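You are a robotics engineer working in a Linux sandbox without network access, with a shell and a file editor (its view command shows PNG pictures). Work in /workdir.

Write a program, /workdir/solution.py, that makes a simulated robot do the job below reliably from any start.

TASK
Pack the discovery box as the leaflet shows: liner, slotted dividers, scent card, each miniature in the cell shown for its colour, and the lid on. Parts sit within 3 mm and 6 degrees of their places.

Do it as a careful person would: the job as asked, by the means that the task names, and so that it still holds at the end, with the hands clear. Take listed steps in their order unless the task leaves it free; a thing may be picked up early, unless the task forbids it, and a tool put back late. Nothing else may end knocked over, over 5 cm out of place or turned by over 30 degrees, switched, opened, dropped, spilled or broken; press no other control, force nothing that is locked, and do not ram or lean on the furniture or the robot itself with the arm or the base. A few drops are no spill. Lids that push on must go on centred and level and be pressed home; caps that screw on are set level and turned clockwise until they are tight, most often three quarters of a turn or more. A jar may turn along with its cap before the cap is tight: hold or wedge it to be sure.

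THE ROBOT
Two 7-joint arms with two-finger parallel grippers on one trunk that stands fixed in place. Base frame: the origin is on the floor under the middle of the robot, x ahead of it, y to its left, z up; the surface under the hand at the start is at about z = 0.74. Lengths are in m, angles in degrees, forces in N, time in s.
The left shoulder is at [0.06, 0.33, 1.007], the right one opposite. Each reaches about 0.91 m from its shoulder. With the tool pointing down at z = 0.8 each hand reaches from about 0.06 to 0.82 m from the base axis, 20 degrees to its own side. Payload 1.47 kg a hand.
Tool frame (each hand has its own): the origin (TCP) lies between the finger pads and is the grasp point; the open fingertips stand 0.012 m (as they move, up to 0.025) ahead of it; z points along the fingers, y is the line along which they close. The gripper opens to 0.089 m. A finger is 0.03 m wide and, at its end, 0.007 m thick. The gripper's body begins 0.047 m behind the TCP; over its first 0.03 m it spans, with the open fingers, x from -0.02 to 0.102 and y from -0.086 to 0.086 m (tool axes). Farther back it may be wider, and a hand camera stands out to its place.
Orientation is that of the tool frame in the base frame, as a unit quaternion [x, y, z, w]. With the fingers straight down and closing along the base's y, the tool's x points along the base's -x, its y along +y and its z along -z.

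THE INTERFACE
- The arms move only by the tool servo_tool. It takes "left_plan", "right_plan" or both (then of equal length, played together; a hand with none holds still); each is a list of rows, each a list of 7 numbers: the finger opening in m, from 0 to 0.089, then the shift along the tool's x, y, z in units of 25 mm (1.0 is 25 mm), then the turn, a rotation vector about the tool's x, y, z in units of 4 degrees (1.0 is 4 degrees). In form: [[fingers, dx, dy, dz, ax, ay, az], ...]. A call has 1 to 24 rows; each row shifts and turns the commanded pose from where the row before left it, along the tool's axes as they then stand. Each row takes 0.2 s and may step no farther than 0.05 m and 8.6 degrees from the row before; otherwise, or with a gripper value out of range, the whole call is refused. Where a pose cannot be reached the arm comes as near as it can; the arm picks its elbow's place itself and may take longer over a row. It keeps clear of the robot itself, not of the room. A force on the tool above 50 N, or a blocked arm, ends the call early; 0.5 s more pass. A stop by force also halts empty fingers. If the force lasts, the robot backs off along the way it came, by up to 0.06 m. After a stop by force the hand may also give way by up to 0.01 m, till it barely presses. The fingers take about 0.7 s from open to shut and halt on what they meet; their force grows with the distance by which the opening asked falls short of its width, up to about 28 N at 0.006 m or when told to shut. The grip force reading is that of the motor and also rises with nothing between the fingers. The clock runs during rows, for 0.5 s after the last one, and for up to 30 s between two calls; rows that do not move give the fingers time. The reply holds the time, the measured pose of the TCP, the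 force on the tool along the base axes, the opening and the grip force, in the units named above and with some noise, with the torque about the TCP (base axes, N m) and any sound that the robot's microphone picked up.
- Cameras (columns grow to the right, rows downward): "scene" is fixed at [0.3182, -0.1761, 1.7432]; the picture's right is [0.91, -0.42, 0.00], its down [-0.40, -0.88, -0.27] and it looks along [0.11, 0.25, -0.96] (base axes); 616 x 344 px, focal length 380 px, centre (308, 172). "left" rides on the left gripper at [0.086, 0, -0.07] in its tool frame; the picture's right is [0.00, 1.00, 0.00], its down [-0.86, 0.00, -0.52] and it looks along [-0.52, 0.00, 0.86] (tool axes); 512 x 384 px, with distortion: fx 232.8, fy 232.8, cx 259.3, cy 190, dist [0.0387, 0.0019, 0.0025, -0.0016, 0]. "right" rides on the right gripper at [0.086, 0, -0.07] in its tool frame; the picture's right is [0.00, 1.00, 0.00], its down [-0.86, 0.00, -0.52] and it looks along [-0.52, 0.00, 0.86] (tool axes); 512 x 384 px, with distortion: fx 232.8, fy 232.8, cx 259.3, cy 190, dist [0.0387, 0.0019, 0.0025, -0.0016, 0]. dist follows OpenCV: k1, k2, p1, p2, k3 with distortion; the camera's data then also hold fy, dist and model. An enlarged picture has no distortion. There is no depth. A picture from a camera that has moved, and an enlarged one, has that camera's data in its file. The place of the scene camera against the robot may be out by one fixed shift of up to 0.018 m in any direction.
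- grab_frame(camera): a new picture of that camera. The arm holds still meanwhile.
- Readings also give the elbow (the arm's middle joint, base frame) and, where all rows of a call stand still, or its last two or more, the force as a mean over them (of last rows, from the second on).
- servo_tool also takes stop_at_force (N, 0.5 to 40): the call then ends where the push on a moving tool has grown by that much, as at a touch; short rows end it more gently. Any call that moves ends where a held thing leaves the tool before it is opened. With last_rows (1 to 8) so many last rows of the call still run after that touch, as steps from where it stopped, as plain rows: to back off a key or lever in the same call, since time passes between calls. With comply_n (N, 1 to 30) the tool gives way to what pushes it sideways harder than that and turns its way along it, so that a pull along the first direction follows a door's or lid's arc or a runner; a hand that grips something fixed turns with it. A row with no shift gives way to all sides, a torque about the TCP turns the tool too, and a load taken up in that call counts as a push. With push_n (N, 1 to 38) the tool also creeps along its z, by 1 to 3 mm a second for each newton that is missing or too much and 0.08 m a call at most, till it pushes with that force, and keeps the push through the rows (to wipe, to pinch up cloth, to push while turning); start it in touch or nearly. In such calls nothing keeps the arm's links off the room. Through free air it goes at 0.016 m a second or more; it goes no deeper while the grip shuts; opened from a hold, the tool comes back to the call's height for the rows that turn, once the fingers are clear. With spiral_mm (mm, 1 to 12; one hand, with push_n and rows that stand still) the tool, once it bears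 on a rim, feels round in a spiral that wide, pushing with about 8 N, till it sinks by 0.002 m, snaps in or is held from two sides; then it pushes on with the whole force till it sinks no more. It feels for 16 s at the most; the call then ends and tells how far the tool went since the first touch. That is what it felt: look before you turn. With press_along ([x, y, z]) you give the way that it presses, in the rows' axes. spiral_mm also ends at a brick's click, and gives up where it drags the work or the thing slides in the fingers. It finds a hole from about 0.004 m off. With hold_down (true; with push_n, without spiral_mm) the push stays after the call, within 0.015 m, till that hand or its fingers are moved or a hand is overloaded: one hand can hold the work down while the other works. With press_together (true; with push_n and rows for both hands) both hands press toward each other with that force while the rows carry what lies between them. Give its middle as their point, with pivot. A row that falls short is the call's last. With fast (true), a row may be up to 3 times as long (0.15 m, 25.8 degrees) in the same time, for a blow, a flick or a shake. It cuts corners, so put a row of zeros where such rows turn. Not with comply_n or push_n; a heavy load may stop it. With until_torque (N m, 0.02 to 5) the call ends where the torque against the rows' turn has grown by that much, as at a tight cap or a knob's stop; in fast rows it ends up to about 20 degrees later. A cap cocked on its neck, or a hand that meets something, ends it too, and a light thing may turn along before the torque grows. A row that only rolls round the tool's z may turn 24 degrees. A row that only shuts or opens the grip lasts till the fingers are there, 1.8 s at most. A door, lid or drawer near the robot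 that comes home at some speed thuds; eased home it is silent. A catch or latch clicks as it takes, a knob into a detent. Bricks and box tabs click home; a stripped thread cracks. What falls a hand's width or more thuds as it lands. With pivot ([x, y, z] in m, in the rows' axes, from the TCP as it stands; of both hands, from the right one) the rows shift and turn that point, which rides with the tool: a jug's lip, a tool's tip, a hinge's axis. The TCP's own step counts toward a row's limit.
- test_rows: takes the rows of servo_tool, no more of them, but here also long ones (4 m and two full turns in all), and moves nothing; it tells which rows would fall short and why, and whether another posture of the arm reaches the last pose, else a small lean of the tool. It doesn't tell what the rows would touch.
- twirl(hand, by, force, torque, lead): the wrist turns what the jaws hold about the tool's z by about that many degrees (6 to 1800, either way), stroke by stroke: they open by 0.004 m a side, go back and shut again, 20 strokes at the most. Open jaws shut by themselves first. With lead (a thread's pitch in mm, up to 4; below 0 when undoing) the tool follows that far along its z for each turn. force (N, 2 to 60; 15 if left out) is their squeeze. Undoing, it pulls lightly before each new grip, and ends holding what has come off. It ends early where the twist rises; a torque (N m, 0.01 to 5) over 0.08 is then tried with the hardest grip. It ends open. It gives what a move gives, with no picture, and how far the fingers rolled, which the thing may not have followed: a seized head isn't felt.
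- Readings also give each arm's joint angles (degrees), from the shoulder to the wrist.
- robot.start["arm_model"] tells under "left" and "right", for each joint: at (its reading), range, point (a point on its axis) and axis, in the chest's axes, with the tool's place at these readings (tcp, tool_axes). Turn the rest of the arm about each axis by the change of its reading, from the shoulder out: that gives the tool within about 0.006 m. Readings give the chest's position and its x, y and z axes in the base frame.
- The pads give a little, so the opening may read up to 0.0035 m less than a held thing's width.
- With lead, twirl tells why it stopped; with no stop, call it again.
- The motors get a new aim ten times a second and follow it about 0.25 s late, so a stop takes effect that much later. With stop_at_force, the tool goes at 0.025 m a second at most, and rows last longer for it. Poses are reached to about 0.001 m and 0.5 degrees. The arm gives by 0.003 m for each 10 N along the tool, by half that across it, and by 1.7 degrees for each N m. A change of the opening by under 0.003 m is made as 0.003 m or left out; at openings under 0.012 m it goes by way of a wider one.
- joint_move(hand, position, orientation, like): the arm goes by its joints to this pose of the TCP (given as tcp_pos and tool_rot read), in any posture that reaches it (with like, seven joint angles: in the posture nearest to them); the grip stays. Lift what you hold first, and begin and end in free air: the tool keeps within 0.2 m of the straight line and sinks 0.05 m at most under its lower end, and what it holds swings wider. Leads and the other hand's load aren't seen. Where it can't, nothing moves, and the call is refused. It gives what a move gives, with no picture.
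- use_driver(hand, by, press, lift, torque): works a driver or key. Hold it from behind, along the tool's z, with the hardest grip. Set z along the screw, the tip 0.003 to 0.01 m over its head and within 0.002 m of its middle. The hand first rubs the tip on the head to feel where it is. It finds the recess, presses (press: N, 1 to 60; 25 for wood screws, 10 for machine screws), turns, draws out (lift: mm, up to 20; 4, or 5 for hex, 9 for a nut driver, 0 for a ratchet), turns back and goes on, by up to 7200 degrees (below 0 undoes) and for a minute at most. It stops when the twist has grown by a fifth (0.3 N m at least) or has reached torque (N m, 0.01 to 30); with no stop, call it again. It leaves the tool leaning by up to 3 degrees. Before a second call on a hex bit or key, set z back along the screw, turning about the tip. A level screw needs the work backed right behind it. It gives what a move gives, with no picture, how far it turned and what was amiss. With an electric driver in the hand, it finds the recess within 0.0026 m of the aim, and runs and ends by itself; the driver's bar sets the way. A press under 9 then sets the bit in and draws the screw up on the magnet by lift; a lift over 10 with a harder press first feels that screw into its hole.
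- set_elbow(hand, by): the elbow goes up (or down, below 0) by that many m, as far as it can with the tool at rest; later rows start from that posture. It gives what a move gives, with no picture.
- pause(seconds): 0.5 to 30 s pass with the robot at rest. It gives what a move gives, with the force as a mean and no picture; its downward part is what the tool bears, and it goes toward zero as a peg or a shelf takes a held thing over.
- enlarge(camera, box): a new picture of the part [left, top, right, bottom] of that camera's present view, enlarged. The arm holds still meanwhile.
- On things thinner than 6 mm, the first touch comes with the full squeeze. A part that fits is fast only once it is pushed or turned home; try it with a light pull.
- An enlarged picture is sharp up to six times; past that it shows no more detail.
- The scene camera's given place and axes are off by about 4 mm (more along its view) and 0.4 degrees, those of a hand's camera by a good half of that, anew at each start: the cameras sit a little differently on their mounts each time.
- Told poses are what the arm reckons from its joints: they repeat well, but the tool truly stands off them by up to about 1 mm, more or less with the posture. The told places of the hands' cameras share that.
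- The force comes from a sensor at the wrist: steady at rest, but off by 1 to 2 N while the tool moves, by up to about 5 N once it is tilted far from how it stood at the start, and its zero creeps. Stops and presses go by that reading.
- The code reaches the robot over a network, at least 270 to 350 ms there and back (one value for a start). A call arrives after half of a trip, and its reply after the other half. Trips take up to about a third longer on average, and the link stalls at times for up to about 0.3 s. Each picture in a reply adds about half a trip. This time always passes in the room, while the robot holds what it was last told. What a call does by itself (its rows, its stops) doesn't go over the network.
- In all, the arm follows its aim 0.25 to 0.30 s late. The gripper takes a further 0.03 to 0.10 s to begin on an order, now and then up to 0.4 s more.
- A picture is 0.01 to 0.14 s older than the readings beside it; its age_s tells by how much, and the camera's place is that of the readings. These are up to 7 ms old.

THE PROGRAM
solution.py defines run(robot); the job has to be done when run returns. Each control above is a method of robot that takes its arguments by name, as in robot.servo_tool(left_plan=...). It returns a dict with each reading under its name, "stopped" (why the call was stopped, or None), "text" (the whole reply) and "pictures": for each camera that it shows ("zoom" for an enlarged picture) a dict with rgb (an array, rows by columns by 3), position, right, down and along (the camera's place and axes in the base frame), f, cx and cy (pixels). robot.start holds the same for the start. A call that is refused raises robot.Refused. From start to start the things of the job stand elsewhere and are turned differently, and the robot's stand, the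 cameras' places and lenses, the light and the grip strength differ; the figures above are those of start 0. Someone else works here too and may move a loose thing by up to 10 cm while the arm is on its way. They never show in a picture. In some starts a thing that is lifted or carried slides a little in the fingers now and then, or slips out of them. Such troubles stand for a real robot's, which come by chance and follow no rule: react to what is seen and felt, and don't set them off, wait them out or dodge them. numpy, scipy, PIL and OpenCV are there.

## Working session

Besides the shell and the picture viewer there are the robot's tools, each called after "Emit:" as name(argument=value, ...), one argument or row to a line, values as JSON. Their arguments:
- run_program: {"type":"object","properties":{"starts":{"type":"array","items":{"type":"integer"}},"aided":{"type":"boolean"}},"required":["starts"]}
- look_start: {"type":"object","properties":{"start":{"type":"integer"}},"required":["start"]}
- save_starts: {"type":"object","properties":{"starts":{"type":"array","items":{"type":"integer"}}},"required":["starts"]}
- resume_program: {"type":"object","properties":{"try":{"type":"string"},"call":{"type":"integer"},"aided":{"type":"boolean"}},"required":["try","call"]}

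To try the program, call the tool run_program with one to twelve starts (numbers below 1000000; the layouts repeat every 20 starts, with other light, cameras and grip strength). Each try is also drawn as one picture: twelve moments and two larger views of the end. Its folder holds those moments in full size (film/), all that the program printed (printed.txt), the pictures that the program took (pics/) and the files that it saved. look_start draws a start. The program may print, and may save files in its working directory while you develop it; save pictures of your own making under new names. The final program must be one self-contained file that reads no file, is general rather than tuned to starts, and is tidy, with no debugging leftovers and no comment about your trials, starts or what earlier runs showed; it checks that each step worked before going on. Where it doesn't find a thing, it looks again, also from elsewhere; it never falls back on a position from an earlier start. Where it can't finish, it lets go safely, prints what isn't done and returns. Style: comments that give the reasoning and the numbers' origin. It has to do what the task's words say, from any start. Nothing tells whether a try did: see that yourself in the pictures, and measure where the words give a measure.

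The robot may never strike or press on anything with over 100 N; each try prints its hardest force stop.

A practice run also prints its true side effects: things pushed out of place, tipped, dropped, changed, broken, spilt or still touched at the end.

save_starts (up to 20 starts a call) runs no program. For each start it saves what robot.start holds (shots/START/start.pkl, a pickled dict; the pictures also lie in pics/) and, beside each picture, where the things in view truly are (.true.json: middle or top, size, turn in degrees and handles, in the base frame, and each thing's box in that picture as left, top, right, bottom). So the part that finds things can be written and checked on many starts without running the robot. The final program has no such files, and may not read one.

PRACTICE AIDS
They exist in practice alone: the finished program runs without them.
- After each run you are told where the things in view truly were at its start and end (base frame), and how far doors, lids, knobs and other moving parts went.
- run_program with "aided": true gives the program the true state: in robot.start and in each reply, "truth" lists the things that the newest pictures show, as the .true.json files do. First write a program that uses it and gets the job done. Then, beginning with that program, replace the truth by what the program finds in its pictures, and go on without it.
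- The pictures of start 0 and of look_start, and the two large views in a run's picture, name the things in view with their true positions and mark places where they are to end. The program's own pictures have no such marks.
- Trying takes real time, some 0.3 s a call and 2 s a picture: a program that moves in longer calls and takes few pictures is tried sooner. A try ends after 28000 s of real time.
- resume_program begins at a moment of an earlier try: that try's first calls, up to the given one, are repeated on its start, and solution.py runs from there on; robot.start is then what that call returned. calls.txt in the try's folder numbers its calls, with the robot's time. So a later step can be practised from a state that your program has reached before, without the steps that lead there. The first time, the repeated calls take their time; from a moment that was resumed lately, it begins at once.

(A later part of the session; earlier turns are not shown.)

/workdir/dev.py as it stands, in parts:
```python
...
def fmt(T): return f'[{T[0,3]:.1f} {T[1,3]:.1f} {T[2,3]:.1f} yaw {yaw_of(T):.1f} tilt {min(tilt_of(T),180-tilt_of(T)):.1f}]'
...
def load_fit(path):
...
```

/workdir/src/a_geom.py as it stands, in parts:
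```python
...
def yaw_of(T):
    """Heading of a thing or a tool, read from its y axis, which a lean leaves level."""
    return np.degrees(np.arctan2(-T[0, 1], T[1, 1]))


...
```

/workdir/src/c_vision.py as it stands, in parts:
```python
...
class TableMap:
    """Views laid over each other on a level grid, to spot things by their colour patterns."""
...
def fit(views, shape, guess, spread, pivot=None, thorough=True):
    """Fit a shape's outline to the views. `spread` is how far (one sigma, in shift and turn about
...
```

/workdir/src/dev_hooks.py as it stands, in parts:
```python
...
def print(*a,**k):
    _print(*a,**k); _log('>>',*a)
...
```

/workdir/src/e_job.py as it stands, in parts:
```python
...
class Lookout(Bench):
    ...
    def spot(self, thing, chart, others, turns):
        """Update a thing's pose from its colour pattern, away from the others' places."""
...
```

View /workdir/runs/052_start1002/fits/025_Plate.jpg

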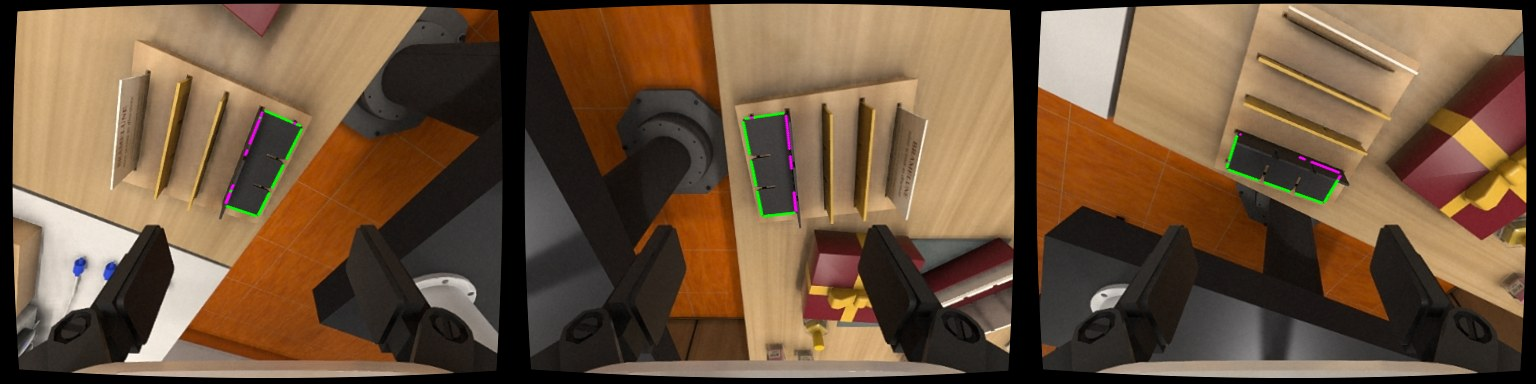

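```bash
cd /workdir; for s in 910 1008 1005; do echo == $s; sed -n '/^DROP/,$p' runs/052_start$s/log.txt | grep "^DROP\|^>>\|TRUE\|shifts\|^shove\|plan " | cut -c1-150 | sed 's/place None.*//; s/ c[0-9]* .*//; s/tool \[[^]]*tilt/tilt/; s/0\.\([0-9][0-9][0-9]\)/\1/g'; done
```

```text
== 910
DROP first black divider
>> Trouble: the first black divider slipped out of the fingers.
   TRUE [([403, 115, 763], -74.0, 90), ([437, 122, 0.77], -76.0, 0)]
   shifts 72 best 4.9 direct 7.9 in rack [-2.21, -64.81, 22.65] tilt 90
shove first black divider left 
   TRUE [([415, 072, 763], -74.0, 90), ([437, 121, 0.77], -76.0, 0)]
   shifts 0 best inf direct 3.3 in rack [42.25, -63.62, 23.22] tilt 90
   plan left span 36 tilt 25.1] effort 0.3 
   plan left span 2 tilt 0.1] effort 0.1 
DROP second black divider
>> Trouble: the second black divider slipped out of the fingers.
   TRUE [([514, -073, 764], -5.0, 0), ([428, 115, 763], -75.0, 90)]
   shifts 72 best 4.2 direct 5.4 in rack [4.3, -40.7, 22.22] tilt 90
shove second black divider left 
   TRUE [([514, -073, 764], -5.0, 0), ([439, 071, 763], -76.0, 90)]
   shifts 0 best inf direct 3.1 in rack [49.87, -40.28, 21.71] tilt 90
   plan left span 36 tilt 0.3] effort 0.1 
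   plan left span 2 tilt 0.5] effort 0.1 
DROP first yellow divider
>> Trouble: the first yellow divider slipped out of the fingers.
   TRUE [([477, 133, 763], -76.0, 90), ([496, 136, 0.77], -76.0, 4)]
   shifts 48 best 4.5 direct 7.1 in rack [-1.68, 9.83, 23.23] tilt 90
shove first yellow divider left 
   TRUE [([487, 0.09, 763], -75.0, 90), ([496, 134, 0.77], -76.0, 0)]
   shifts 0 best inf direct 3.6 in rack [40.25, 9.94, 22.35] tilt 90
   plan left span 36 tilt 23.9] effort 0.6 
   plan left span 2 tilt 0.9] effort 0.1 
DROP second yellow divider
>> Trouble: the second yellow divider slipped out of the fingers.
   TRUE [([529, -092, 764], -95.0, 0), ([509, 135, 0.78], -73.0, 0)]
   shifts 28 best 1.8 direct 4.9 in rack [3.91, 42.88, 39.14] tilt 1
shove second yellow divider left 
   TRUE [([529, -092, 764], -95.0, 0), ([0.51, 0.09, 0.77], -93.0, 61)]
   shifts 0 best inf direct 3.1 in rack [48.21, 33.22, 29.3] tilt 63
   plan left span 36 tilt 25.7] effort 0.1 
>> Trouble: the fingers missed the second yellow divider.
   TRUE [([529, -092, 764], -95.0, 0), ([0.5, 092, 763], -92.0, 90)]
   shifts 0 best inf direct 3.6 in rack [43.06, 23.44, 23.0] tilt 90
   plan left span 36 tilt 25.1] effort 0.6 
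>> Trouble: the fingers met something above the second yellow divider.
   TRUE [([529, -092, 764], -95.0, 0), ([0.5, 092, 763], -92.0, 90)]
   shifts 0 best inf direct 3.9 in rack [42.99, 23.58, 23.0] tilt 90
   plan left span 36 tilt 31.5] effort 0.9 
>> Trouble: the fingers met something above the second yellow divider.
   TRUE [([529, -092, 764], -95.0, 0), ([0.5, 092, 763], -92.0, 90)]
   shifts 0 best inf direct 4.0 in rack [43.23, 23.38, 23.22] tilt 90
   plan left span 36 tilt 0.2] effort 1.0 
>> Trouble: the second yellow divider slipped out of the fingers.
   TRUE [([529, -092, 764], -95.0, 0), ([494, 094, 763], -88.0, 90)]
   shifts 0 best inf direct 4.1 in rack [40.46, 18.73, 23.15] tilt 90
   plan left span 36 tilt 0.1] effort 1.1 
>> Trouble: the fingers missed the second yellow divider.
   TRUE [([529, -092, 764], -95.0, 0), ([491, 093, 763], -89.0, 90)]
   shifts 0 best inf direct 3.9 in rack [40.94, 14.99, 23.93] tilt 90
   plan left span 36 tilt 0.5] effort 0.9 
>> Trouble: the fingers missed the second yellow divider.
   TRUE [([529, -092, 764], -95.0, 0), ([488, 093, 763], -90.0, 90)]
   shifts 0 best inf direct 3.8 in rack [40.45, 13.18, 25.06] tilt 90
   plan left span 36 tilt 0.4] effort 0.8 
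>> Trouble: the fingers missed the second yellow divider.
>> Not done: the second yellow divider could not be packed. Not packed: second yellow divider, scent card, red miniature, orange miniature, yellow min
== 1008
DROP first black divider
>> Trouble: the first black divider slipped out of the fingers.
   TRUE [([356, 196, 776], -93.0, 40), ([367, 202, 0.77], -93.0, 4)]
   shifts 0 best inf direct 7.7 in rack [6.26, -40.12, 34.58] tilt 40
   plan left span 2 tilt 40.1] effort 7.6 
>> Trouble: the fingers missed the first black divider.
   TRUE [([353, 195, 776], -92.0, 40), ([365, 201, 0.77], -92.0, 4)]
   shifts 0 best inf direct 7.3 in rack [6.42, -40.75, 36.05] tilt 40
   plan left span 2 tilt 40.3] effort 7.2 
>> Trouble: the fingers missed the first black divider.
   TRUE [([351, 196, 776], -92.0, 41), ([363, 201, 0.77], -92.0, 4)]
   shifts 0 best inf direct 7.2 in rack [6.65, -40.94, 36.1] tilt 41
   plan left span 2 tilt 40.9] effort 7.0 
>> Trouble: the fingers missed the first black divider.
   TRUE [([0.35, 195, 776], -92.0, 41), ([361, 201, 0.77], -92.0, 4)]
   shifts 0 best inf direct 7.6 in rack [6.19, -41.17, 35.99] tilt 41
   plan left span 2 tilt 41.1] effort 7.4 
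>> Trouble: the fingers missed the first black divider.
   TRUE [([347, 195, 776], -90.0, 42), ([359, 0.2, 0.77], -90.0, 4)]
   shifts 8 best 8.8 direct 7.0 in rack [5.86, -41.67, 35.85] tilt 42
   plan left span 2 tilt 42.2] effort 6.9 
>> Trouble: the fingers met something above the first black divider.
   TRUE [([0.34, 195, 771], -91.0, 61), ([357, 0.2, 0.77], -90.0, 4)]
   shifts 24 best 6.3 direct 13.0 in rack [5.43, -47.44, 29.94] tilt 61
shove first black divider left 
   TRUE [([0.34, 151, 763], -88.0, 90), ([357, 193, 0.77], -88.0, 3)]
   shifts 0 best inf direct 4.2 in rack [41.72, -49.23, 22.33] tilt 90
   plan left span 36 tilt 24.9] effort 1.2 
   plan left span 2 tilt 0.2] effort 0.5 
DROP second black divider
>> Trouble: the second black divider slipped out of the fingers.
   TRUE [([618, 043, 764], 144.0, 0), ([367, 199, 763], -88.0, 90)]
   shifts 48 best 5.2 direct 7.8 in rack [-4.49, -19.67, 23.23] tilt 90
shove second black divider left 
   TRUE [([618, 043, 764], 144.0, 0), ([367, 189, 763], -88.0, 90)]
   shifts 48 best 4.5 direct 8.6 in rack [4.81, -19.31, 22.94] tilt 90
shove second black divider left 
   TRUE [([618, 043, 764], 144.0, 0), ([368, 0.17, 763], -88.0, 90)]
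   shifts 8 best 4.6 direct 8.7 in rack [23.75, -19.12, 23.09] tilt 90
shove second black divider left 
   TRUE [([618, 043, 764], 144.0, 0), ([369, 156, 763], -88.0, 90)]
   shifts 0 best inf direct 3.7 in rack [37.0, -19.44, 22.88] tilt 90
   plan left span 36 tilt 25.1] effort 0.7 
   plan left span 2 tilt 2.1] effort 0.1 
DROP first yellow divider
>> Trouble: the first yellow divider slipped out of the fingers.
   TRUE [([379, 183, 763], -85.0, 90), ([418, 196, 0.77], -87.0, 0)]
   shifts 24 best 4.7 direct 4.8 in rack [10.23, -10.46, 22.95] tilt 90
shove first yellow divider left 
   TRUE [([381, 154, 763], -85.0, 90), ([418, 195, 0.77], -87.0, 0)]
   shifts 0 best inf direct 3.7 in rack [39.12, -8.81, 22.27] tilt 90
   plan left span 36 tilt 25.3] effort 0.7 
   plan left span 2 tilt 1.0] effort 0.1 
DROP second yellow divider
>> Trouble: the second yellow divider slipped out of the fingers.
   TRUE [([622, 0.02, 764], 54.0, 0), ([432, 0.19, 771], -87.0, 61)]
   shifts 12 best 4.5 direct 9.5 in rack [6.29, 41.79, 29.89] tilt 62
shove second yellow divider left 
   TRUE [([622, 0.02, 764], 54.0, 0), ([432, 145, 771], -89.0, 62)]
   shifts 0 best inf direct 3.1 in rack [44.93, 41.99, 30.51] tilt 62
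   plan left span 36 tilt 24.9] effort 0.1 
>> Not done: end of practice. Not packed: scent card, red miniature, orange miniature, yellow miniature, green miniature, teal miniature, blue miniatu
== 1005
DROP first black divider
>> Trouble: the first black divider slipped out of the fingers.
   TRUE [([376, 312, 763], -99.0, 90), ([395, 307, 0.77], -99.0, 3)]
   shifts 48 best 5.1 direct 7.8 in rack [-2.4, -49.52, 22.58] tilt 90
shove first black divider left 
   TRUE [([0.38, 333, 763], -99.0, 90), ([396, 308, 0.77], -99.0, 4)]
   shifts 16 best 5.6 direct 9.1 in rack [-22.32, -48.96, 21.32] tilt 90
shove first black divider left 
   TRUE [([0.38, 335, 763], -99.0, 90), ([396, 308, 0.77], -99.0, 4)]
   shifts 4 best 6.7 direct 9.5 in rack [-24.27, -48.93, 21.5] tilt 90
shove first black divider left 
   TRUE [([382, 347, 763], -99.0, 90), ([396, 309, 0.77], -99.0, 2)]
   shifts 0 best inf direct 8.0 in rack [-37.15, -48.87, 21.02] tilt 90
   plan left span 36 tilt 25.2] effort 5.0 
   plan left span 2 tilt 0.7] effort 0.3 
DROP second black divider
>> Trouble: the second black divider slipped out of the fingers.
   TRUE [([579, 033, 764], -180.0, 0), ([407, 303, 0.78], -101.0, 0)]
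   shifts 32 best 2.6 direct 1.3 in rack [2.44, -18.43, 39.24] tilt 0
   plan left span 2 tilt 0.3] effort 1.2 
   plan left span 2 tilt 0.9] effort 0.2 
DROP first yellow divider
>> Trouble: the first yellow divider slipped out of the fingers.
   TRUE [([0.44, 302, 0.77], -99.0, 60), ([456, 298, 0.77], -99.0, 4)]
   shifts 24 best 5.1 direct 11.5 in rack [-1.95, 13.5, 30.07] tilt 61
shove first yellow divider left 
   TRUE [([431, 259, 0.77], -101.0, 61), ([448, 258, 0.77], -101.0, 4)]
   shifts 0 best inf direct 3.4 in rack [42.7, 10.06, 31.1] tilt 54
   plan left span 36 tilt 29.4] effort 0.4 
>> Trouble: the fingers met something above the first yellow divider.
   TRUE [([431, 259, 0.77], -101.0, 61), ([448, 258, 0.77], -101.0, 4)]
   shifts 0 best inf direct 7.6 in rack [42.34, 10.69, 29.81] tilt 57
   plan left span 36 tilt 56.7] effort 4.6 
>> Trouble: the fingers met something above the first yellow divider.
   TRUE [([431, 259, 0.77], -101.0, 61), ([448, 258, 0.77], -101.0, 4)]
   shifts 0 best inf direct 8.4 in rack [41.94, 10.42, 29.89] tilt 57
   plan left span 36 tilt 32.6] effort 5.4 
>> Trouble: the fingers met something above the first yellow divider.
   TRUE [([432, 259, 769], -101.0, 62), ([448, 258, 0.77], -101.0, 5)]
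   shifts 0 best inf direct 9.4 in rack [42.38, 11.24, 29.31] tilt 59
   plan left span 36 tilt 27.0] effort 6.4 
>> Trouble: the fingers met something above the first yellow divider.
   TRUE [([431, 259, 0.77], -101.0, 60), ([448, 258, 0.77], -101.0, 4)]
   shifts 0 best inf direct 11.3 in rack [42.27, 11.08, 30.24] tilt 57
   plan left span 2 tilt 57.3] effort 11.1 
>> Trouble: the fingers met something above the first yellow divider.
   TRUE [([425, 0.26, 0.77], -101.0, 60), ([441, 259, 0.77], -101.0, 4)]
   shifts 0 best inf direct 9.6 in rack [41.97, 4.21, 30.33] tilt 56
   plan left span 2 tilt 56.2] effort 9.5 
>> Trouble: the fingers met something above the first yellow divider.
   TRUE [([416, 262, 0.77], -102.0, 60), ([433, 261, 0.77], -102.0, 4)]
   shifts 0 best inf direct 10.0 in rack [41.64, -4.94, 30.14] tilt 56
   plan left span 2 tilt 56.1] effort 9.9 
>> Trouble: the fingers met something above the first yellow divider.
>> Not done: the first yellow divider could not be packed. Not packed: first yellow divider, second yellow divider, scent card, red miniature, orange 
```

```bash
cd /workdir; cat dev.py; sed -n '/^class TableMap/,/^def colour_blobs/p' src/c_vision.py | head -120; sed -n '/^def fit(/,/^def fit_mount/p' src/c_vision.py; grep -n "Rack m" runs/052_start1002/log.txt runs/052_start910/log.txt runs/052_start1005/log.txt | cut -c1-170
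```

```text
import json,glob,sys,os,pickle,time
_src=''.join(open(f).read() for f in sorted(glob.glob('src/[a-z]_*.py')))
exec(compile(_src,'solution','exec'))
def load_pic(png):
    d=json.load(open(png[:-4]+'.json')); d['rgb']=cv2.imread(png)[:,:,::-1].copy(); return d
def truth_of(layout):
    return json.load(open(f'shots/{layout}/pics/000_scene.true.json'))['things']
def hand_solids(pic,gap=88.8):
    # tool pose from the told camera pose
    axes=np.column_stack([pic[k] for k in ('right','down','along')]); C=np.eye(4); C[:3,:3]=axes; C[:3,3]=1000*np.array(pic['position'])
    M=np.eye(4); M[:3,:3]=Rotation.from_matrix(np.array([[0,1,0],[-.857,0,-.515],[-.515,0,.857]]).T).as_matrix(); M[:3,3]=(86,0,-70)
    class A: pass
    a=A(); a.gap=gap; a.pose=C@inverse(M); return Arm.solids(a)
def survey_views(layout):
    fs=sorted(f for f in glob.glob(f'sv/{layout}/*.png') if '/000_' not in f)
    return [View(p,solids=hand_solids(p)) for p in map(load_pic,fs)]
def overlay(view,shape,T,im=None):
    if im is None: im=view.rgb[:,:,::-1].copy()
    e=Edges(view,shape,T,1.5)
    if e.count:
        sc=max(0.5,2*e.pixel)
        off,found=e.nearest(sc)
        for u,o,f in zip(view.project(e.points),off,found):
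            cv2.circle(im,tuple((u*16).astype(int).tolist()),12,(0,255,0) if f and abs(o)<0.6*sc else (255,0,255),-1,cv2.LINE_AA,4)
    return im
def fmt(T): return f'[{T[0,3]:.1f} {T[1,3]:.1f} {T[2,3]:.1f} yaw {yaw_of(T):.1f} tilt {min(tilt_of(T),180-tilt_of(T)):.1f}]'
def fmt6(D): return np.round(np.r_[D[:3,3],turn_of(D)],2).tolist()
def grid(ims,n,out='v/a.png',scale=1):
    h=max(i.shape[0] for i in ims); w=max(i.shape[1] for i in ims)
    ims=[cv2.copyMakeBorder(i,0,h-i.shape[0],0,w-i.shape[1],0) for i in ims]
    while len(ims)%n: ims.append(np.zeros_like(ims[0]))
    im=np.vstack([np.hstack(ims[i:i+n]) for i in range(0,len(ims),n)])
    cv2.imwrite(out,im if scale==1 else cv2.resize(im,None,fx=scale,fy=scale,interpolation=cv2.INTER_AREA))
def load_fit(path):
    d=pickle.load(open(path,'rb')); vs=[]
    for w in d['views']:
        T=w['told']; pic=dict(rgb=cv2.imdecode(w['rgb'],1),f=w['focal'][0],fy=w['focal'][1],cx=w['centre'][0],cy=w['centre'][1],position=T[:3,3]/1000,right=T[:3,0],down=T[:3,1],along=T[:3,2])
        v=View(pic,solids=w['solids'],wood=w.get('wood',180*WOOD)); v.pose=w['pose'].copy(); vs.append(v)
    a=d['attrs']; nm=d['shape']
    if nm=='Plate': sh=CARD if a['length']==85 else BLACK_DIVIDER if a['colour']=='black' else YELLOW_DIVIDER
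    elif nm=='Miniature': sh=Miniature(a['colour'])
    elif nm=='Rack': 
        b=Bench(type('R',(),dict(start=pickle.load(open('shots/0/start.pkl','rb'))))); sh=b.rack.shape
        for t in b.plates[:5-a['n']]: t.carrier=None
    else: sh=globals()[nm]()
    d['views']=vs; d['shape']=sh
    return d
def load_views(ws):
    vs=[]
    for w in ws:
        T=w['told']; pic=dict(rgb=cv2.imdecode(w['rgb'],1),f=w['focal'][0],fy=w['focal'][1],cx=w['centre'][0],cy=w['centre'][1],position=T[:3,3]/1000,right=T[:3,0],down=T[:3,1],along=T[:3,2])
        v=View(pic,solids=w['solids'],wood=w.get('wood',180*WOOD)); v.pose=w['pose'].copy(); vs.append(v)
    return vs
def load_plate(f):
    d=pickle.load(open(f,'rb'))
    p=Packer(type('R',(),dict(start=pickle.load(open('shots/0/start.pkl','rb')))))
    p.table=Thing('table',Shape(),d['table'][0]); p.table.shape.extent=d['table'][1]; p.bare=d['bare']
    by={t.name:t for t in p.things}
    for t in p.things: t.carrier=None; t.local=d['things'][t.name][0] if t.name in d['things'] else None
    for n,(T,c) in d['things'].items():
        if c: by[n].ride_on(by[c])
    p.base=p.liner; d['wide']=load_views(d['wide']); d['close']=load_views(d['close'])
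    return p,by[d['name']],d
class TableMap:
    """Views laid over each other on a level grid, to spot things by their colour patterns."""
    cell = 2.0

    def __init__(self, views, low, high):
        self.views, self.layers = views, {}
        x, y = np.meshgrid(*(np.arange(a, b, self.cell) for a, b in zip(low, high)))
        self.points = np.dstack([x, y, np.full(x.shape, TABLE)])

    def layer(self, colour, height):
        """In what share of the views the points at this height have the colour."""
        if (colour, height) not in self.layers:
            points, total, seen = self.points + height * Z, 0, 0
            for view in self.views:
                # Glare pales what is seen from straight above, and flat views smear it.
                slope = np.linalg.norm((points - view.eye)[..., :2], axis=2) / (view.eye[2] - TABLE)
                weight = np.interp(slope, (0.1, 0.3, 1, 1.5), (0.3, 1, 1, 0))
                weight *= view.sample(view.open, points)
                total += weight * view.sample(likeness(view.hsv, colour), points)
                seen += weight
            self.layers[colour, height] = (total / np.maximum(seen, 0.2)).astype(np.float32)
        return self.layers[colour, height]

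    def slab(self, colour, allowed, width, top):
        """The rectangle round all stretches of a colour that have this width, as (shape, pose)."""
        wide = ndimage.binary_opening((self.layer(colour, 0) > 0.7) & allowed,
                                      np.ones(2 * [int(width / self.cell)]))
        middle, size, yaw = cv2.minAreaRect(self.points[wide][:, :2].astype(np.float32))
        return Slab(size), upright(*middle, TABLE + top, yaw)

    def spot(self, shape, allowed, turns):
        """The pose where the shape's pattern fits best, and its score: about 1 for a clear find."""
        reach = np.ceil((np.abs(shape.extent[:, 0]).max() * 1.2 + 35) / self.cell)
        x, y = np.meshgrid(*2 * [np.arange(-reach, reach + 1) * self.cell])
        best = (None, -np.inf)
        for yaw in turns:
            cos, sin = np.cos(np.radians(yaw)), np.sin(np.radians(yaw))
            kernels = {}
            for weight, colour, height, region in shape.pattern:
                mask = region(cos * x + sin * y, cos * y - sin * x)
                kernels[colour, height] = kernels.get((colour, height), 0) + weight * mask / mask.sum()
            score = sum(cv2.filter2D(self.layer(*key), -1, kernel) for key, kernel in kernels.items())
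            score[~allowed] = -np.inf
            cell = np.unravel_index(score.argmax(), score.shape)
            if score[cell] > best[1]:
                best = (upright(*self.points[cell], yaw), score[cell])
        return best


class Edges:
    """The visible edge samples of a shape at pose T in one view, and the contrast that the
    picture shows across each of them, up to `reach` mm to either side."""

    def __init__(self, view, shape, T, reach):
        table = np.array(shape.outline(apply(inverse(T), view.eye))).reshape(-1, 12)
        points = apply(T, table[:, :3])
        along, inward = table[:, 3:6] @ T[:3, :3].T, table[:, 6:9] @ T[:3, :3].T
        across = unit(np.cross(along, points - view.eye))
        across *= np.where(np.sum(across * inward, 1) < 0, -1, 1)[:, None]
        points -= across * table[:, 11:]
        solids = view.solids + [(T, solid) for solid in shape.solids]
        keep = view.inside(view.project(points), 4) & ~hidden(points, view.eye, solids)
        self.points, self.across, table = points[keep], across[keep], table[keep]
        self.view, self.count = view, int(keep.sum())
        if not self.count:
            return
        self.pixel = np.median(apply(inverse(view.pose), self.points)[:, 2]) / view.focal[0]
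        self.step = self.pixel / 2
        half = int(reach / self.step) + 4
        self.offsets = np.arange(-half + 1, half) * self.step
        line = self.points[:, None] + np.outer(np.arange(-half, half + 1), self.step)[None] \
            * self.across[:, None]
        profile = sum(view.sample(view.image, line + k * self.pixel * along[keep][:, None])
                      for k in (-1.5, 0, 1.5)) / 3
        slope = profile[:, 2:] - profile[:, :-2]
        self.contrast = np.linalg.norm(slope, axis=2) / 1.7
        for index, mixes in enumerate(CHANNEL_MIX.values()):
            rows = table[:, 9] == index
            self.contrast[rows] = (slope[rows] @ np.transpose(mixes)).max(2) * table[rows, 10:11]

    def rates(self, pivot):
        """How far each sample moves across its edge per mm and degree of motion about `pivot`."""
        turn = np.radians(np.cross(self.points - pivot[:3, 3], self.across))
        return np.hstack([self.across @ pivot[:3, :3], turn @ pivot[:3, :3]])

    def votes(self, blur):
        """Contrast squashed to 0..1, so that no strong stray edge outvotes several true ones."""
        strength = np.maximum(self.contrast, 0)
        votes = ndimage.maximum_filter1d(strength / (strength + 8), 1 + 2 * int(blur / self.step), 1)
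        return ndimage.gaussian_filter1d(votes, max(0.5 * blur / self.step, 0.5), 1)

    def nearest(self, reach):
        """Offset to each sample's best edge, and whether it stands out from the grain."""
        c = self.contrast
        peak = np.zeros(c.shape, bool)
        peak[:, 1:-1] = (c[:, 1:-1] >= c[:, 2:]) & (c[:, 1:-1] > c[:, :-2]) & (c[:, 1:-1] > 2.5)
        merit = peak * np.sqrt(np.abs(c)) * np.exp(-(self.offsets / reach) ** 2)
        j = np.clip(merit.argmax(1), 1, c.shape[1] - 2)
        rows = np.arange(self.count)
        left, top, right = c[rows, j - 1], c[rows, j], c[rows, j + 1]
        fine = np.clip(0.5 * (left - right) / np.minimum(left - 2 * top + right, -1e-6), -1, 1)
        return self.offsets[j] + fine * self.step, peak[rows, j]


class Fit:
    """A fitted pose; `matched` is the share of the outline that lies on edges in the pictures."""

    def __init__(self, T, matched=0.0, count=0):
        self.pose, self.matched, self.count = T, matched, count
        self.merit = matched * count / (count + 20)  # a few samples match too easily


def moved_about(pivot, motion):
    return pivot @ pose(motion[:3], motion[3:]) @ inverse(pivot)


def search_grid(views, shape, T, pivot, spread):
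    """The best start for a fit, from a grid over the three least certain freedoms."""
    seen = [e for e in (Edges(view, shape, T, 0) for view in views) if e.count]
    if not seen:
def fit(views, shape, guess, spread, pivot=None, thorough=True):
    """Fit a shape's outline to the views. `spread` is how far (one sigma, in shift and turn about
    `pivot`) the true pose may be from the guess."""
    spread = np.array(spread, float)
    pivot = guess if pivot is None else pivot
    best = refine(views, shape, search_grid(views, shape, guess, pivot, spread), guess, spread, pivot)
    # A rim has two edges, and a side may have caught on the wrong one: shake it loose.
    for shake in np.vstack([np.diag(spread), -np.diag(spread)]) * 2:
        if thorough and best.matched < 0.95:
            other = refine(views, shape, moved_about(pivot, shake) @ best.pose, guess, spread, pivot)
            best = other if other.merit > best.merit + 0.02 else best
    return best


def fit_turned(views, shape, guesses, spread, pivot=None):
    """The best fit from several guesses. Each gets a thorough try only if a quick one is unclear."""
    def best_of(starts, thorough):
        return max((fit(views, shape, T, spread, pivot, thorough) for T in starts),
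                   key=lambda result: result.merit)
    best = best_of([best_of(guesses, False).pose], True)
    return best if best.matched > 0.9 else best_of([best.pose, *guesses], True)


def fit_mount(views, shape, guess):
runs/052_start1002/log.txt:57:   fit010 Rack m=1.00 n=477 [448.1 297.0 741.1 yaw -93.6 tilt 0.6] d=[2.95, 0.21, 0.09, 0.56, 0.01, -1.61] 
runs/052_start1002/log.txt:67:   fit012 Rack m=0.70 n=373 [448.6 297.0 741.6 yaw -93.7 tilt 0.3] d=[0.02, 0.48, 1.57, 0.31, -0.02, -0.08] 
runs/052_start1002/log.txt:76:   fit014 Rack m=0.39 n=399 [448.9 300.3 741.3 yaw -81.3 tilt 0.5] d=[-3.27, 0.1, 1.26, 0.44, -0.2, 12.42] 
runs/052_start1002/log.txt:86:   fit016 Rack m=0.51 n=402 [451.1 284.0 740.9 yaw -80.7 tilt 0.3] d=[12.83, 3.34, 0.87, 0.27, -0.18, 13.01] 
runs/052_start1002/log.txt:96:   fit018 Rack m=0.56 n=421 [452.1 280.8 740.8 yaw -80.7 tilt 0.5] d=[15.92, 4.57, 0.84, 0.54, -0.06, 12.96] 
runs/052_start1002/log.txt:107:   fit020 Rack m=0.50 n=403 [449.8 286.5 740.7 yaw -81.0 tilt 0.4] d=[10.37, 1.85, 0.73, 0.22, -0.35, 12.73] 
runs/052_start1002/log.txt:118:   fit022 Rack m=0.42 n=414 [443.2 298.5 739.6 yaw -82.6 tilt 1.2] d=[-1.12, -5.47, -0.38, 1.06, 0.5, 11.05] 
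runs/052_start1002/log.txt:129:   fit024 Rack m=0.57 n=396 [445.8 278.5 740.0 yaw -82.0 tilt 0.6] d=[18.65, -1.59, -0.0, 0.54, 0.31, 11.66] 
runs/052_start1002/log.txt:140:   fit026 Rack m=0.54 n=398 [445.4 278.8 740.2 yaw -82.4 tilt 0.5] d=[18.42, -1.98, 0.21, 0.46, 0.19, 11.3] 
runs/052_start910/log.txt:52:   fit008 Rack m=0.99 n=477 [467.2 128.7 741.1 yaw -76.3 tilt 0.7] d=[4.0, 2.34, 0.1, 0.73, -0.15, -0.27] 
runs/052_start910/log.txt:62:   fit010 Rack m=0.81 n=395 [466.9 128.3 740.5 yaw -76.0 tilt 0.2] d=[0.25, -0.46, 0.52, 0.15, -0.12, 0.25] 
runs/052_start910/log.txt:71:   fit012 Rack m=0.78 n=360 [467.0 128.3 740.4 yaw -76.0 tilt 0.7] d=[0.02, 0.1, 0.45, 0.71, -0.17, 0.04] 
runs/052_start910/log.txt:93:   fit018 Rack m=0.99 n=383 [466.3 128.6 741.1 yaw -76.1 tilt 0.7] d=[4.47, 2.37, 0.07, 0.7, -0.07, -0.08] 
runs/052_start910/log.txt:103:   fit020 Rack m=0.82 n=305 [466.7 128.0 741.0 yaw -76.0 tilt 0.2] d=[0.63, 0.2, 0.98, -0.19, -0.04, 0.11] 
runs/052_start910/log.txt:112:   fit022 Rack m=0.86 n=267 [466.3 128.3 741.0 yaw -76.0 tilt 0.3] d=[-0.33, -0.33, 0.98, -0.2, -0.19, -0.09] 
runs/052_start910/log.txt:140:   fit030 Rack m=0.99 n=289 [466.1 128.8 741.7 yaw -76.1 tilt 0.5] d=[3.8, 0.95, 0.7, 0.02, 0.49, -0.04] 
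runs/052_start910/log.txt:150:   fit032 Rack m=0.72 n=211 [467.3 128.4 739.7 yaw -76.0 tilt 0.3] d=[0.69, 1.01, -0.29, 0.34, -0.04, 0.06] 
runs/052_start910/log.txt:159:   fit034 Rack m=0.69 n=195 [467.6 127.2 740.6 yaw -75.3 tilt 0.5] d=[1.24, -0.01, 0.61, 0.53, 0.07, 0.74] 
runs/052_start910/log.txt:188:   fit042 Rack m=0.99 n=195 [467.3 125.9 744.1 yaw -75.8 tilt 0.8] d=[3.61, 0.86, 3.08, 0.08, -0.8, -0.47] 
runs/052_start910/log.txt:198:   fit044 Rack m=0.81 n=117 [466.3 127.8 740.3 yaw -75.8 tilt 0.3] d=[-2.1, -0.47, 0.28, 0.28, -0.03, -0.03] 
runs/052_start910/log.txt:207:   fit046 Rack m=0.32 n=101 [470.8 121.8 740.1 yaw -81.2 tilt 0.2] d=[6.9, 2.86, 0.05, 0.13, -0.1, -5.43] 
runs/052_start910/log.txt:218:   fit048 Rack m=0.41 n=96 [460.5 141.6 740.0 yaw -84.3 tilt 0.2] d=[-14.81, -2.26, 0.02, 0.18, -0.1, -8.56] 
runs/052_start910/log.txt:228:   fit050 Rack m=0.37 n=109 [459.5 123.9 740.0 yaw -82.9 tilt 0.1] d=[2.12, -7.59, 0.01, 0.09, -0.09, -7.1] 
runs/052_start910/log.txt:238:   fit052 Rack m=0.45 n=101 [464.4 121.6 740.4 yaw -92.8 tilt 0.5] d=[5.58, -3.46, 0.41, 0.44, -0.24, -17.05] 
runs/052_start910/log.txt:250:   fit054 Rack m=0.26 n=101 [485.7 131.6 740.1 yaw -74.7 tilt 0.1] d=[1.11, 19.65, 0.08, 0.09, -0.04, 1.1] 
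runs/052_start910/log.txt:261:   fit056 Rack m=0.22 n=101 [485.6 125.3 740.0 yaw -72.1 tilt 0.0] d=[7.14, 18.03, -0.02, -0.03, -0.02, 3.7] 
runs/052_start910/log.txt:272:   fit058 Rack m=0.24 n=95 [483.7 131.2 740.0 yaw -70.7 tilt 0.0] d=[0.96, 17.66, -0.02, -0.04, -0.01, 5.05] 
runs/052_start1005/log.txt:53:   fit009 Rack m=0.99 n=477 [424.6 301.9 741.0 yaw -98.8 tilt 0.7] d=[-1.93, 0.33, -0.03, 0.58, 0.31, -0.85] 
runs/052_start1005/log.txt:63:   fit011 Rack m=0.77 n=383 [425.2 302.4 740.4 yaw -98.7 tilt 0.2] d=[-0.62, 0.51, 0.37, -0.05, 0.22, 0.14] 
runs/052_start1005/log.txt:72:   fit013 Rack m=0.83 n=377 [425.6 302.7 741.5 yaw -99.0 tilt 0.2] d=[-0.32, 0.38, 1.53, -0.12, 0.13, -0.33] 
runs/052_start1005/log.txt:81:   fit015 Rack m=0.82 n=370 [425.8 302.6 741.5 yaw -99.1 tilt 0.1] d=[0.03, 0.21, 1.49, 0.02, 0.07, -0.07] 
runs/052_start1005/log.txt:90:   fit017 Rack m=0.79 n=388 [425.4 302.9 741.6 yaw -98.8 tilt 0.3] d=[-0.27, -0.47, 1.63, -0.21, 0.27, 0.31] 
runs/052_start1005/log.txt:113:   fit023 Rack m=0.89 n=383 [425.8 302.4 741.3 yaw -98.9 tilt 0.5] d=[-1.49, 0.14, 0.26, 0.48, 0.24, -0.08] 
runs/052_start1005/log.txt:123:   fit025 Rack m=0.90 n=305 [426.3 302.4 741.6 yaw -99.1 tilt 0.3] d=[-0.03, 0.48, 1.58, 0.26, -0.0, -0.24] 
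runs/052_start1005/log.txt:142:   fit031 Rack m=0.97 n=289 [426.1 302.3 741.6 yaw -99.0 tilt 0.1] d=[0.05, -0.15, 0.57, 0.07, 0.07, 0.1] 
runs/052_start1005/log.txt:152:   fit033 Rack m=0.73 n=211 [426.7 302.3 740.0 yaw -99.0 tilt 0.3] d=[-0.07, 0.59, 0.0, 0.23, 0.11, 0.05] 
runs/052_start1005/log.txt:161:   fit035 Rack m=0.38 n=195 [424.8 296.4 740.4 yaw -100.7 tilt 0.5] d=[6.18, -0.97, 0.4, 0.45, -0.1, -1.69] 
runs/052_start1005/log.txt:171:   fit037 Rack m=0.43 n=195 [422.3 282.3 740.3 yaw -100.9 tilt 0.5] d=[20.46, -1.24, 0.31, 0.46, -0.19, -1.89] 
runs/052_start1005/log.txt:181:   fit039 Rack m=0.33 n=195 [424.6 296.7 740.3 yaw -100.9 tilt 0.4] d=[5.84, -1.22, 0.26, 0.38, -0.2, -1.88] 
runs/052_start1005/log.txt:191:   fit041 Rack m=0.42 n=195 [422.8 282.6 740.4 yaw -101.0 tilt 0.6] d=[20.1, -0.72, 0.36, 0.58, -0.26, -2.06] 
runs/052_start1005/log.txt:201:   fit043 Rack m=0.32 n=195 [425.7 298.1 740.5 yaw -100.9 tilt 0.6] d=[4.27, -0.31, 0.45, 0.57, -0.22, -1.93] 
runs/052_start1005/log.txt:211:   fit045 Rack m=0.32 n=195 [418.7 297.5 740.2 yaw -100.9 tilt 0.4] d=[5.98, -7.15, 0.25, 0.4, -0.2, -1.9] 
runs/052_start1005/log.txt:222:   fit047 Rack m=0.40 n=195 [408.9 293.9 740.2 yaw -101.5 tilt 0.3] d=[11.05, -16.24, 0.19, 0.19, -0.16, -2.49] 
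```

```bash
cd /workdir; cat > tr.py <<'E'
from dev import *
for f in sorted(glob.glob('runs/052_start*/fits/*_Rack.pkl')):
    d=load_fit(f)
    if len(d['views'])<3 or d['matched']>0.72: continue
    g=d['guess']; sh=d['shape']; t=time.time()
    chart=TableMap(d['views'],g[:2,3]-170,g[:2,3]+170)
    allowed=np.linalg.norm(chart.points-g[:3,3],axis=2)<70
    T,s=chart.spot(sh,allowed,yaw_of(g)+np.arange(-28,29,4))
    r=fit(d['views'],sh,T,(7,7,.2,.2,.2,3))
    tr=[(t['centre'],t['yaw']) for t in d['truth'] if 'rack' in t['name']]
    print(f[9:-9],f"{d['matched']:.2f} spot {s:.2f}",fmt(T),f'{r.matched:.2f} {r.merit:.2f}',fmt(r.pose),tr,f'{time.time()-t:.0f}s')
E
python3 tr.py
```

```text
start1002/fits/012 0.70 spot 1.32 [448.1 295.0 740.0 yaw -93.6 tilt 0.0] 0.69 0.65 [448.7 296.9 741.5 yaw -93.7 tilt 0.4] [] 4s
start1002/fits/014 0.39 spot 1.33 [454.6 265.0 740.0 yaw -81.7 tilt 0.0] 0.79 0.75 [454.1 266.3 741.6 yaw -80.8 tilt 0.4] [] 4s
start1002/fits/016 0.51 spot 1.26 [454.6 263.0 740.0 yaw -81.7 tilt 0.0] 0.80 0.76 [453.8 266.1 741.0 yaw -80.8 tilt 0.1] [] 4s
start1002/fits/018 0.56 spot 1.27 [454.6 263.0 740.0 yaw -81.7 tilt 0.0] 0.80 0.77 [454.3 265.9 741.1 yaw -80.9 tilt 0.3] [] 4s
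start1002/fits/020 0.50 spot 1.29 [452.6 265.0 740.0 yaw -81.7 tilt 0.0] 0.80 0.77 [452.9 265.1 741.1 yaw -80.9 tilt 0.1] [] 4s
start1002/fits/022 0.42 spot 1.37 [446.6 261.0 740.0 yaw -81.7 tilt 0.0] 0.74 0.70 [446.8 262.8 740.3 yaw -81.8 tilt 0.8] [] 4s
start1002/fits/024 0.57 spot 1.30 [446.6 263.0 740.0 yaw -81.7 tilt 0.0] 0.81 0.77 [447.2 262.6 741.1 yaw -82.2 tilt 0.2] [] 4s
start1002/fits/026 0.54 spot 1.30 [446.6 261.0 740.0 yaw -81.7 tilt 0.0] 0.82 0.78 [447.0 262.7 740.9 yaw -82.5 tilt 0.1] [] 4s
start1005/fits/035 0.38 spot 0.47 [418.7 266.3 740.0 yaw -103.0 tilt 0.0] 0.68 0.62 [418.7 263.6 740.4 yaw -100.6 tilt 0.6] [] 2s
start1005/fits/037 0.43 spot 0.53 [418.7 264.3 740.0 yaw -99.0 tilt 0.0] 0.65 0.59 [418.7 263.6 740.5 yaw -100.4 tilt 0.5] [] 2s
start1005/fits/039 0.33 spot 0.58 [416.7 260.3 740.0 yaw -99.0 tilt 0.0] 0.65 0.59 [418.4 263.6 740.4 yaw -100.4 tilt 0.5] [] 2s
start1005/fits/041 0.42 spot 0.60 [418.7 264.3 740.0 yaw -99.0 tilt 0.0] 0.65 0.59 [419.0 263.2 740.6 yaw -100.4 tilt 0.6] [] 2s
start1005/fits/043 0.32 spot 0.57 [418.7 264.3 740.0 yaw -99.0 tilt 0.0] 0.65 0.59 [419.1 262.8 740.6 yaw -100.4 tilt 0.7] [] 2s
start1005/fits/045 0.32 spot 0.46 [410.7 262.3 740.0 yaw -99.0 tilt 0.0] 0.66 0.60 [412.5 264.3 740.4 yaw -100.6 tilt 0.6] [] 2s
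start1005/fits/047 0.40 spot 0.46 [402.7 268.3 740.0 yaw -103.0 tilt 0.0] 0.70 0.64 [403.4 266.2 740.3 yaw -101.1 tilt 0.3] [] 2s
start910/fits/034 0.69 spot 0.50 [467.3 126.4 740.0 yaw -76.0 tilt 0.0] 0.71 0.64 [467.6 127.2 740.6 yaw -75.3 tilt 0.5] [] 2s
start910/fits/046 0.32 spot 0.23 [466.3 97.8 740.0 yaw -91.8 tilt 0.0] 0.81 0.70 [468.7 94.6 740.2 yaw -93.1 tilt 0.2] [] 1s
start910/fits/048 0.41 spot 0.35 [462.3 97.8 740.0 yaw -91.8 tilt 0.0] 0.89 0.75 [462.5 95.2 740.3 yaw -93.4 tilt 0.2] [] 1s
start910/fits/050 0.37 spot 0.31 [432.3 93.8 740.0 yaw -91.8 tilt 0.0] 0.25 0.21 [413.5 104.6 740.0 yaw -77.2 tilt 0.1] [] 1s
start910/fits/052 0.45 spot 0.24 [462.3 101.8 740.0 yaw -91.8 tilt 0.0] 0.82 0.68 [463.0 94.7 740.6 yaw -93.2 tilt 0.6] [] 1s
start910/fits/054 0.26 spot 0.47 [488.3 97.8 740.0 yaw -91.8 tilt 0.0] 0.34 0.29 [485.3 95.4 739.9 yaw -92.6 tilt 0.2] [] 1s
start910/fits/056 0.22 spot 0.45 [488.3 97.8 740.0 yaw -91.8 tilt 0.0] 0.34 0.28 [489.4 109.0 740.1 yaw -92.9 tilt 0.2] [] 1s
start910/fits/058 0.24 spot 0.44 [488.3 97.8 740.0 yaw -91.8 tilt 0.0] 0.30 0.25 [487.7 96.8 740.0 yaw -91.1 tilt 0.1] [] 1s
```

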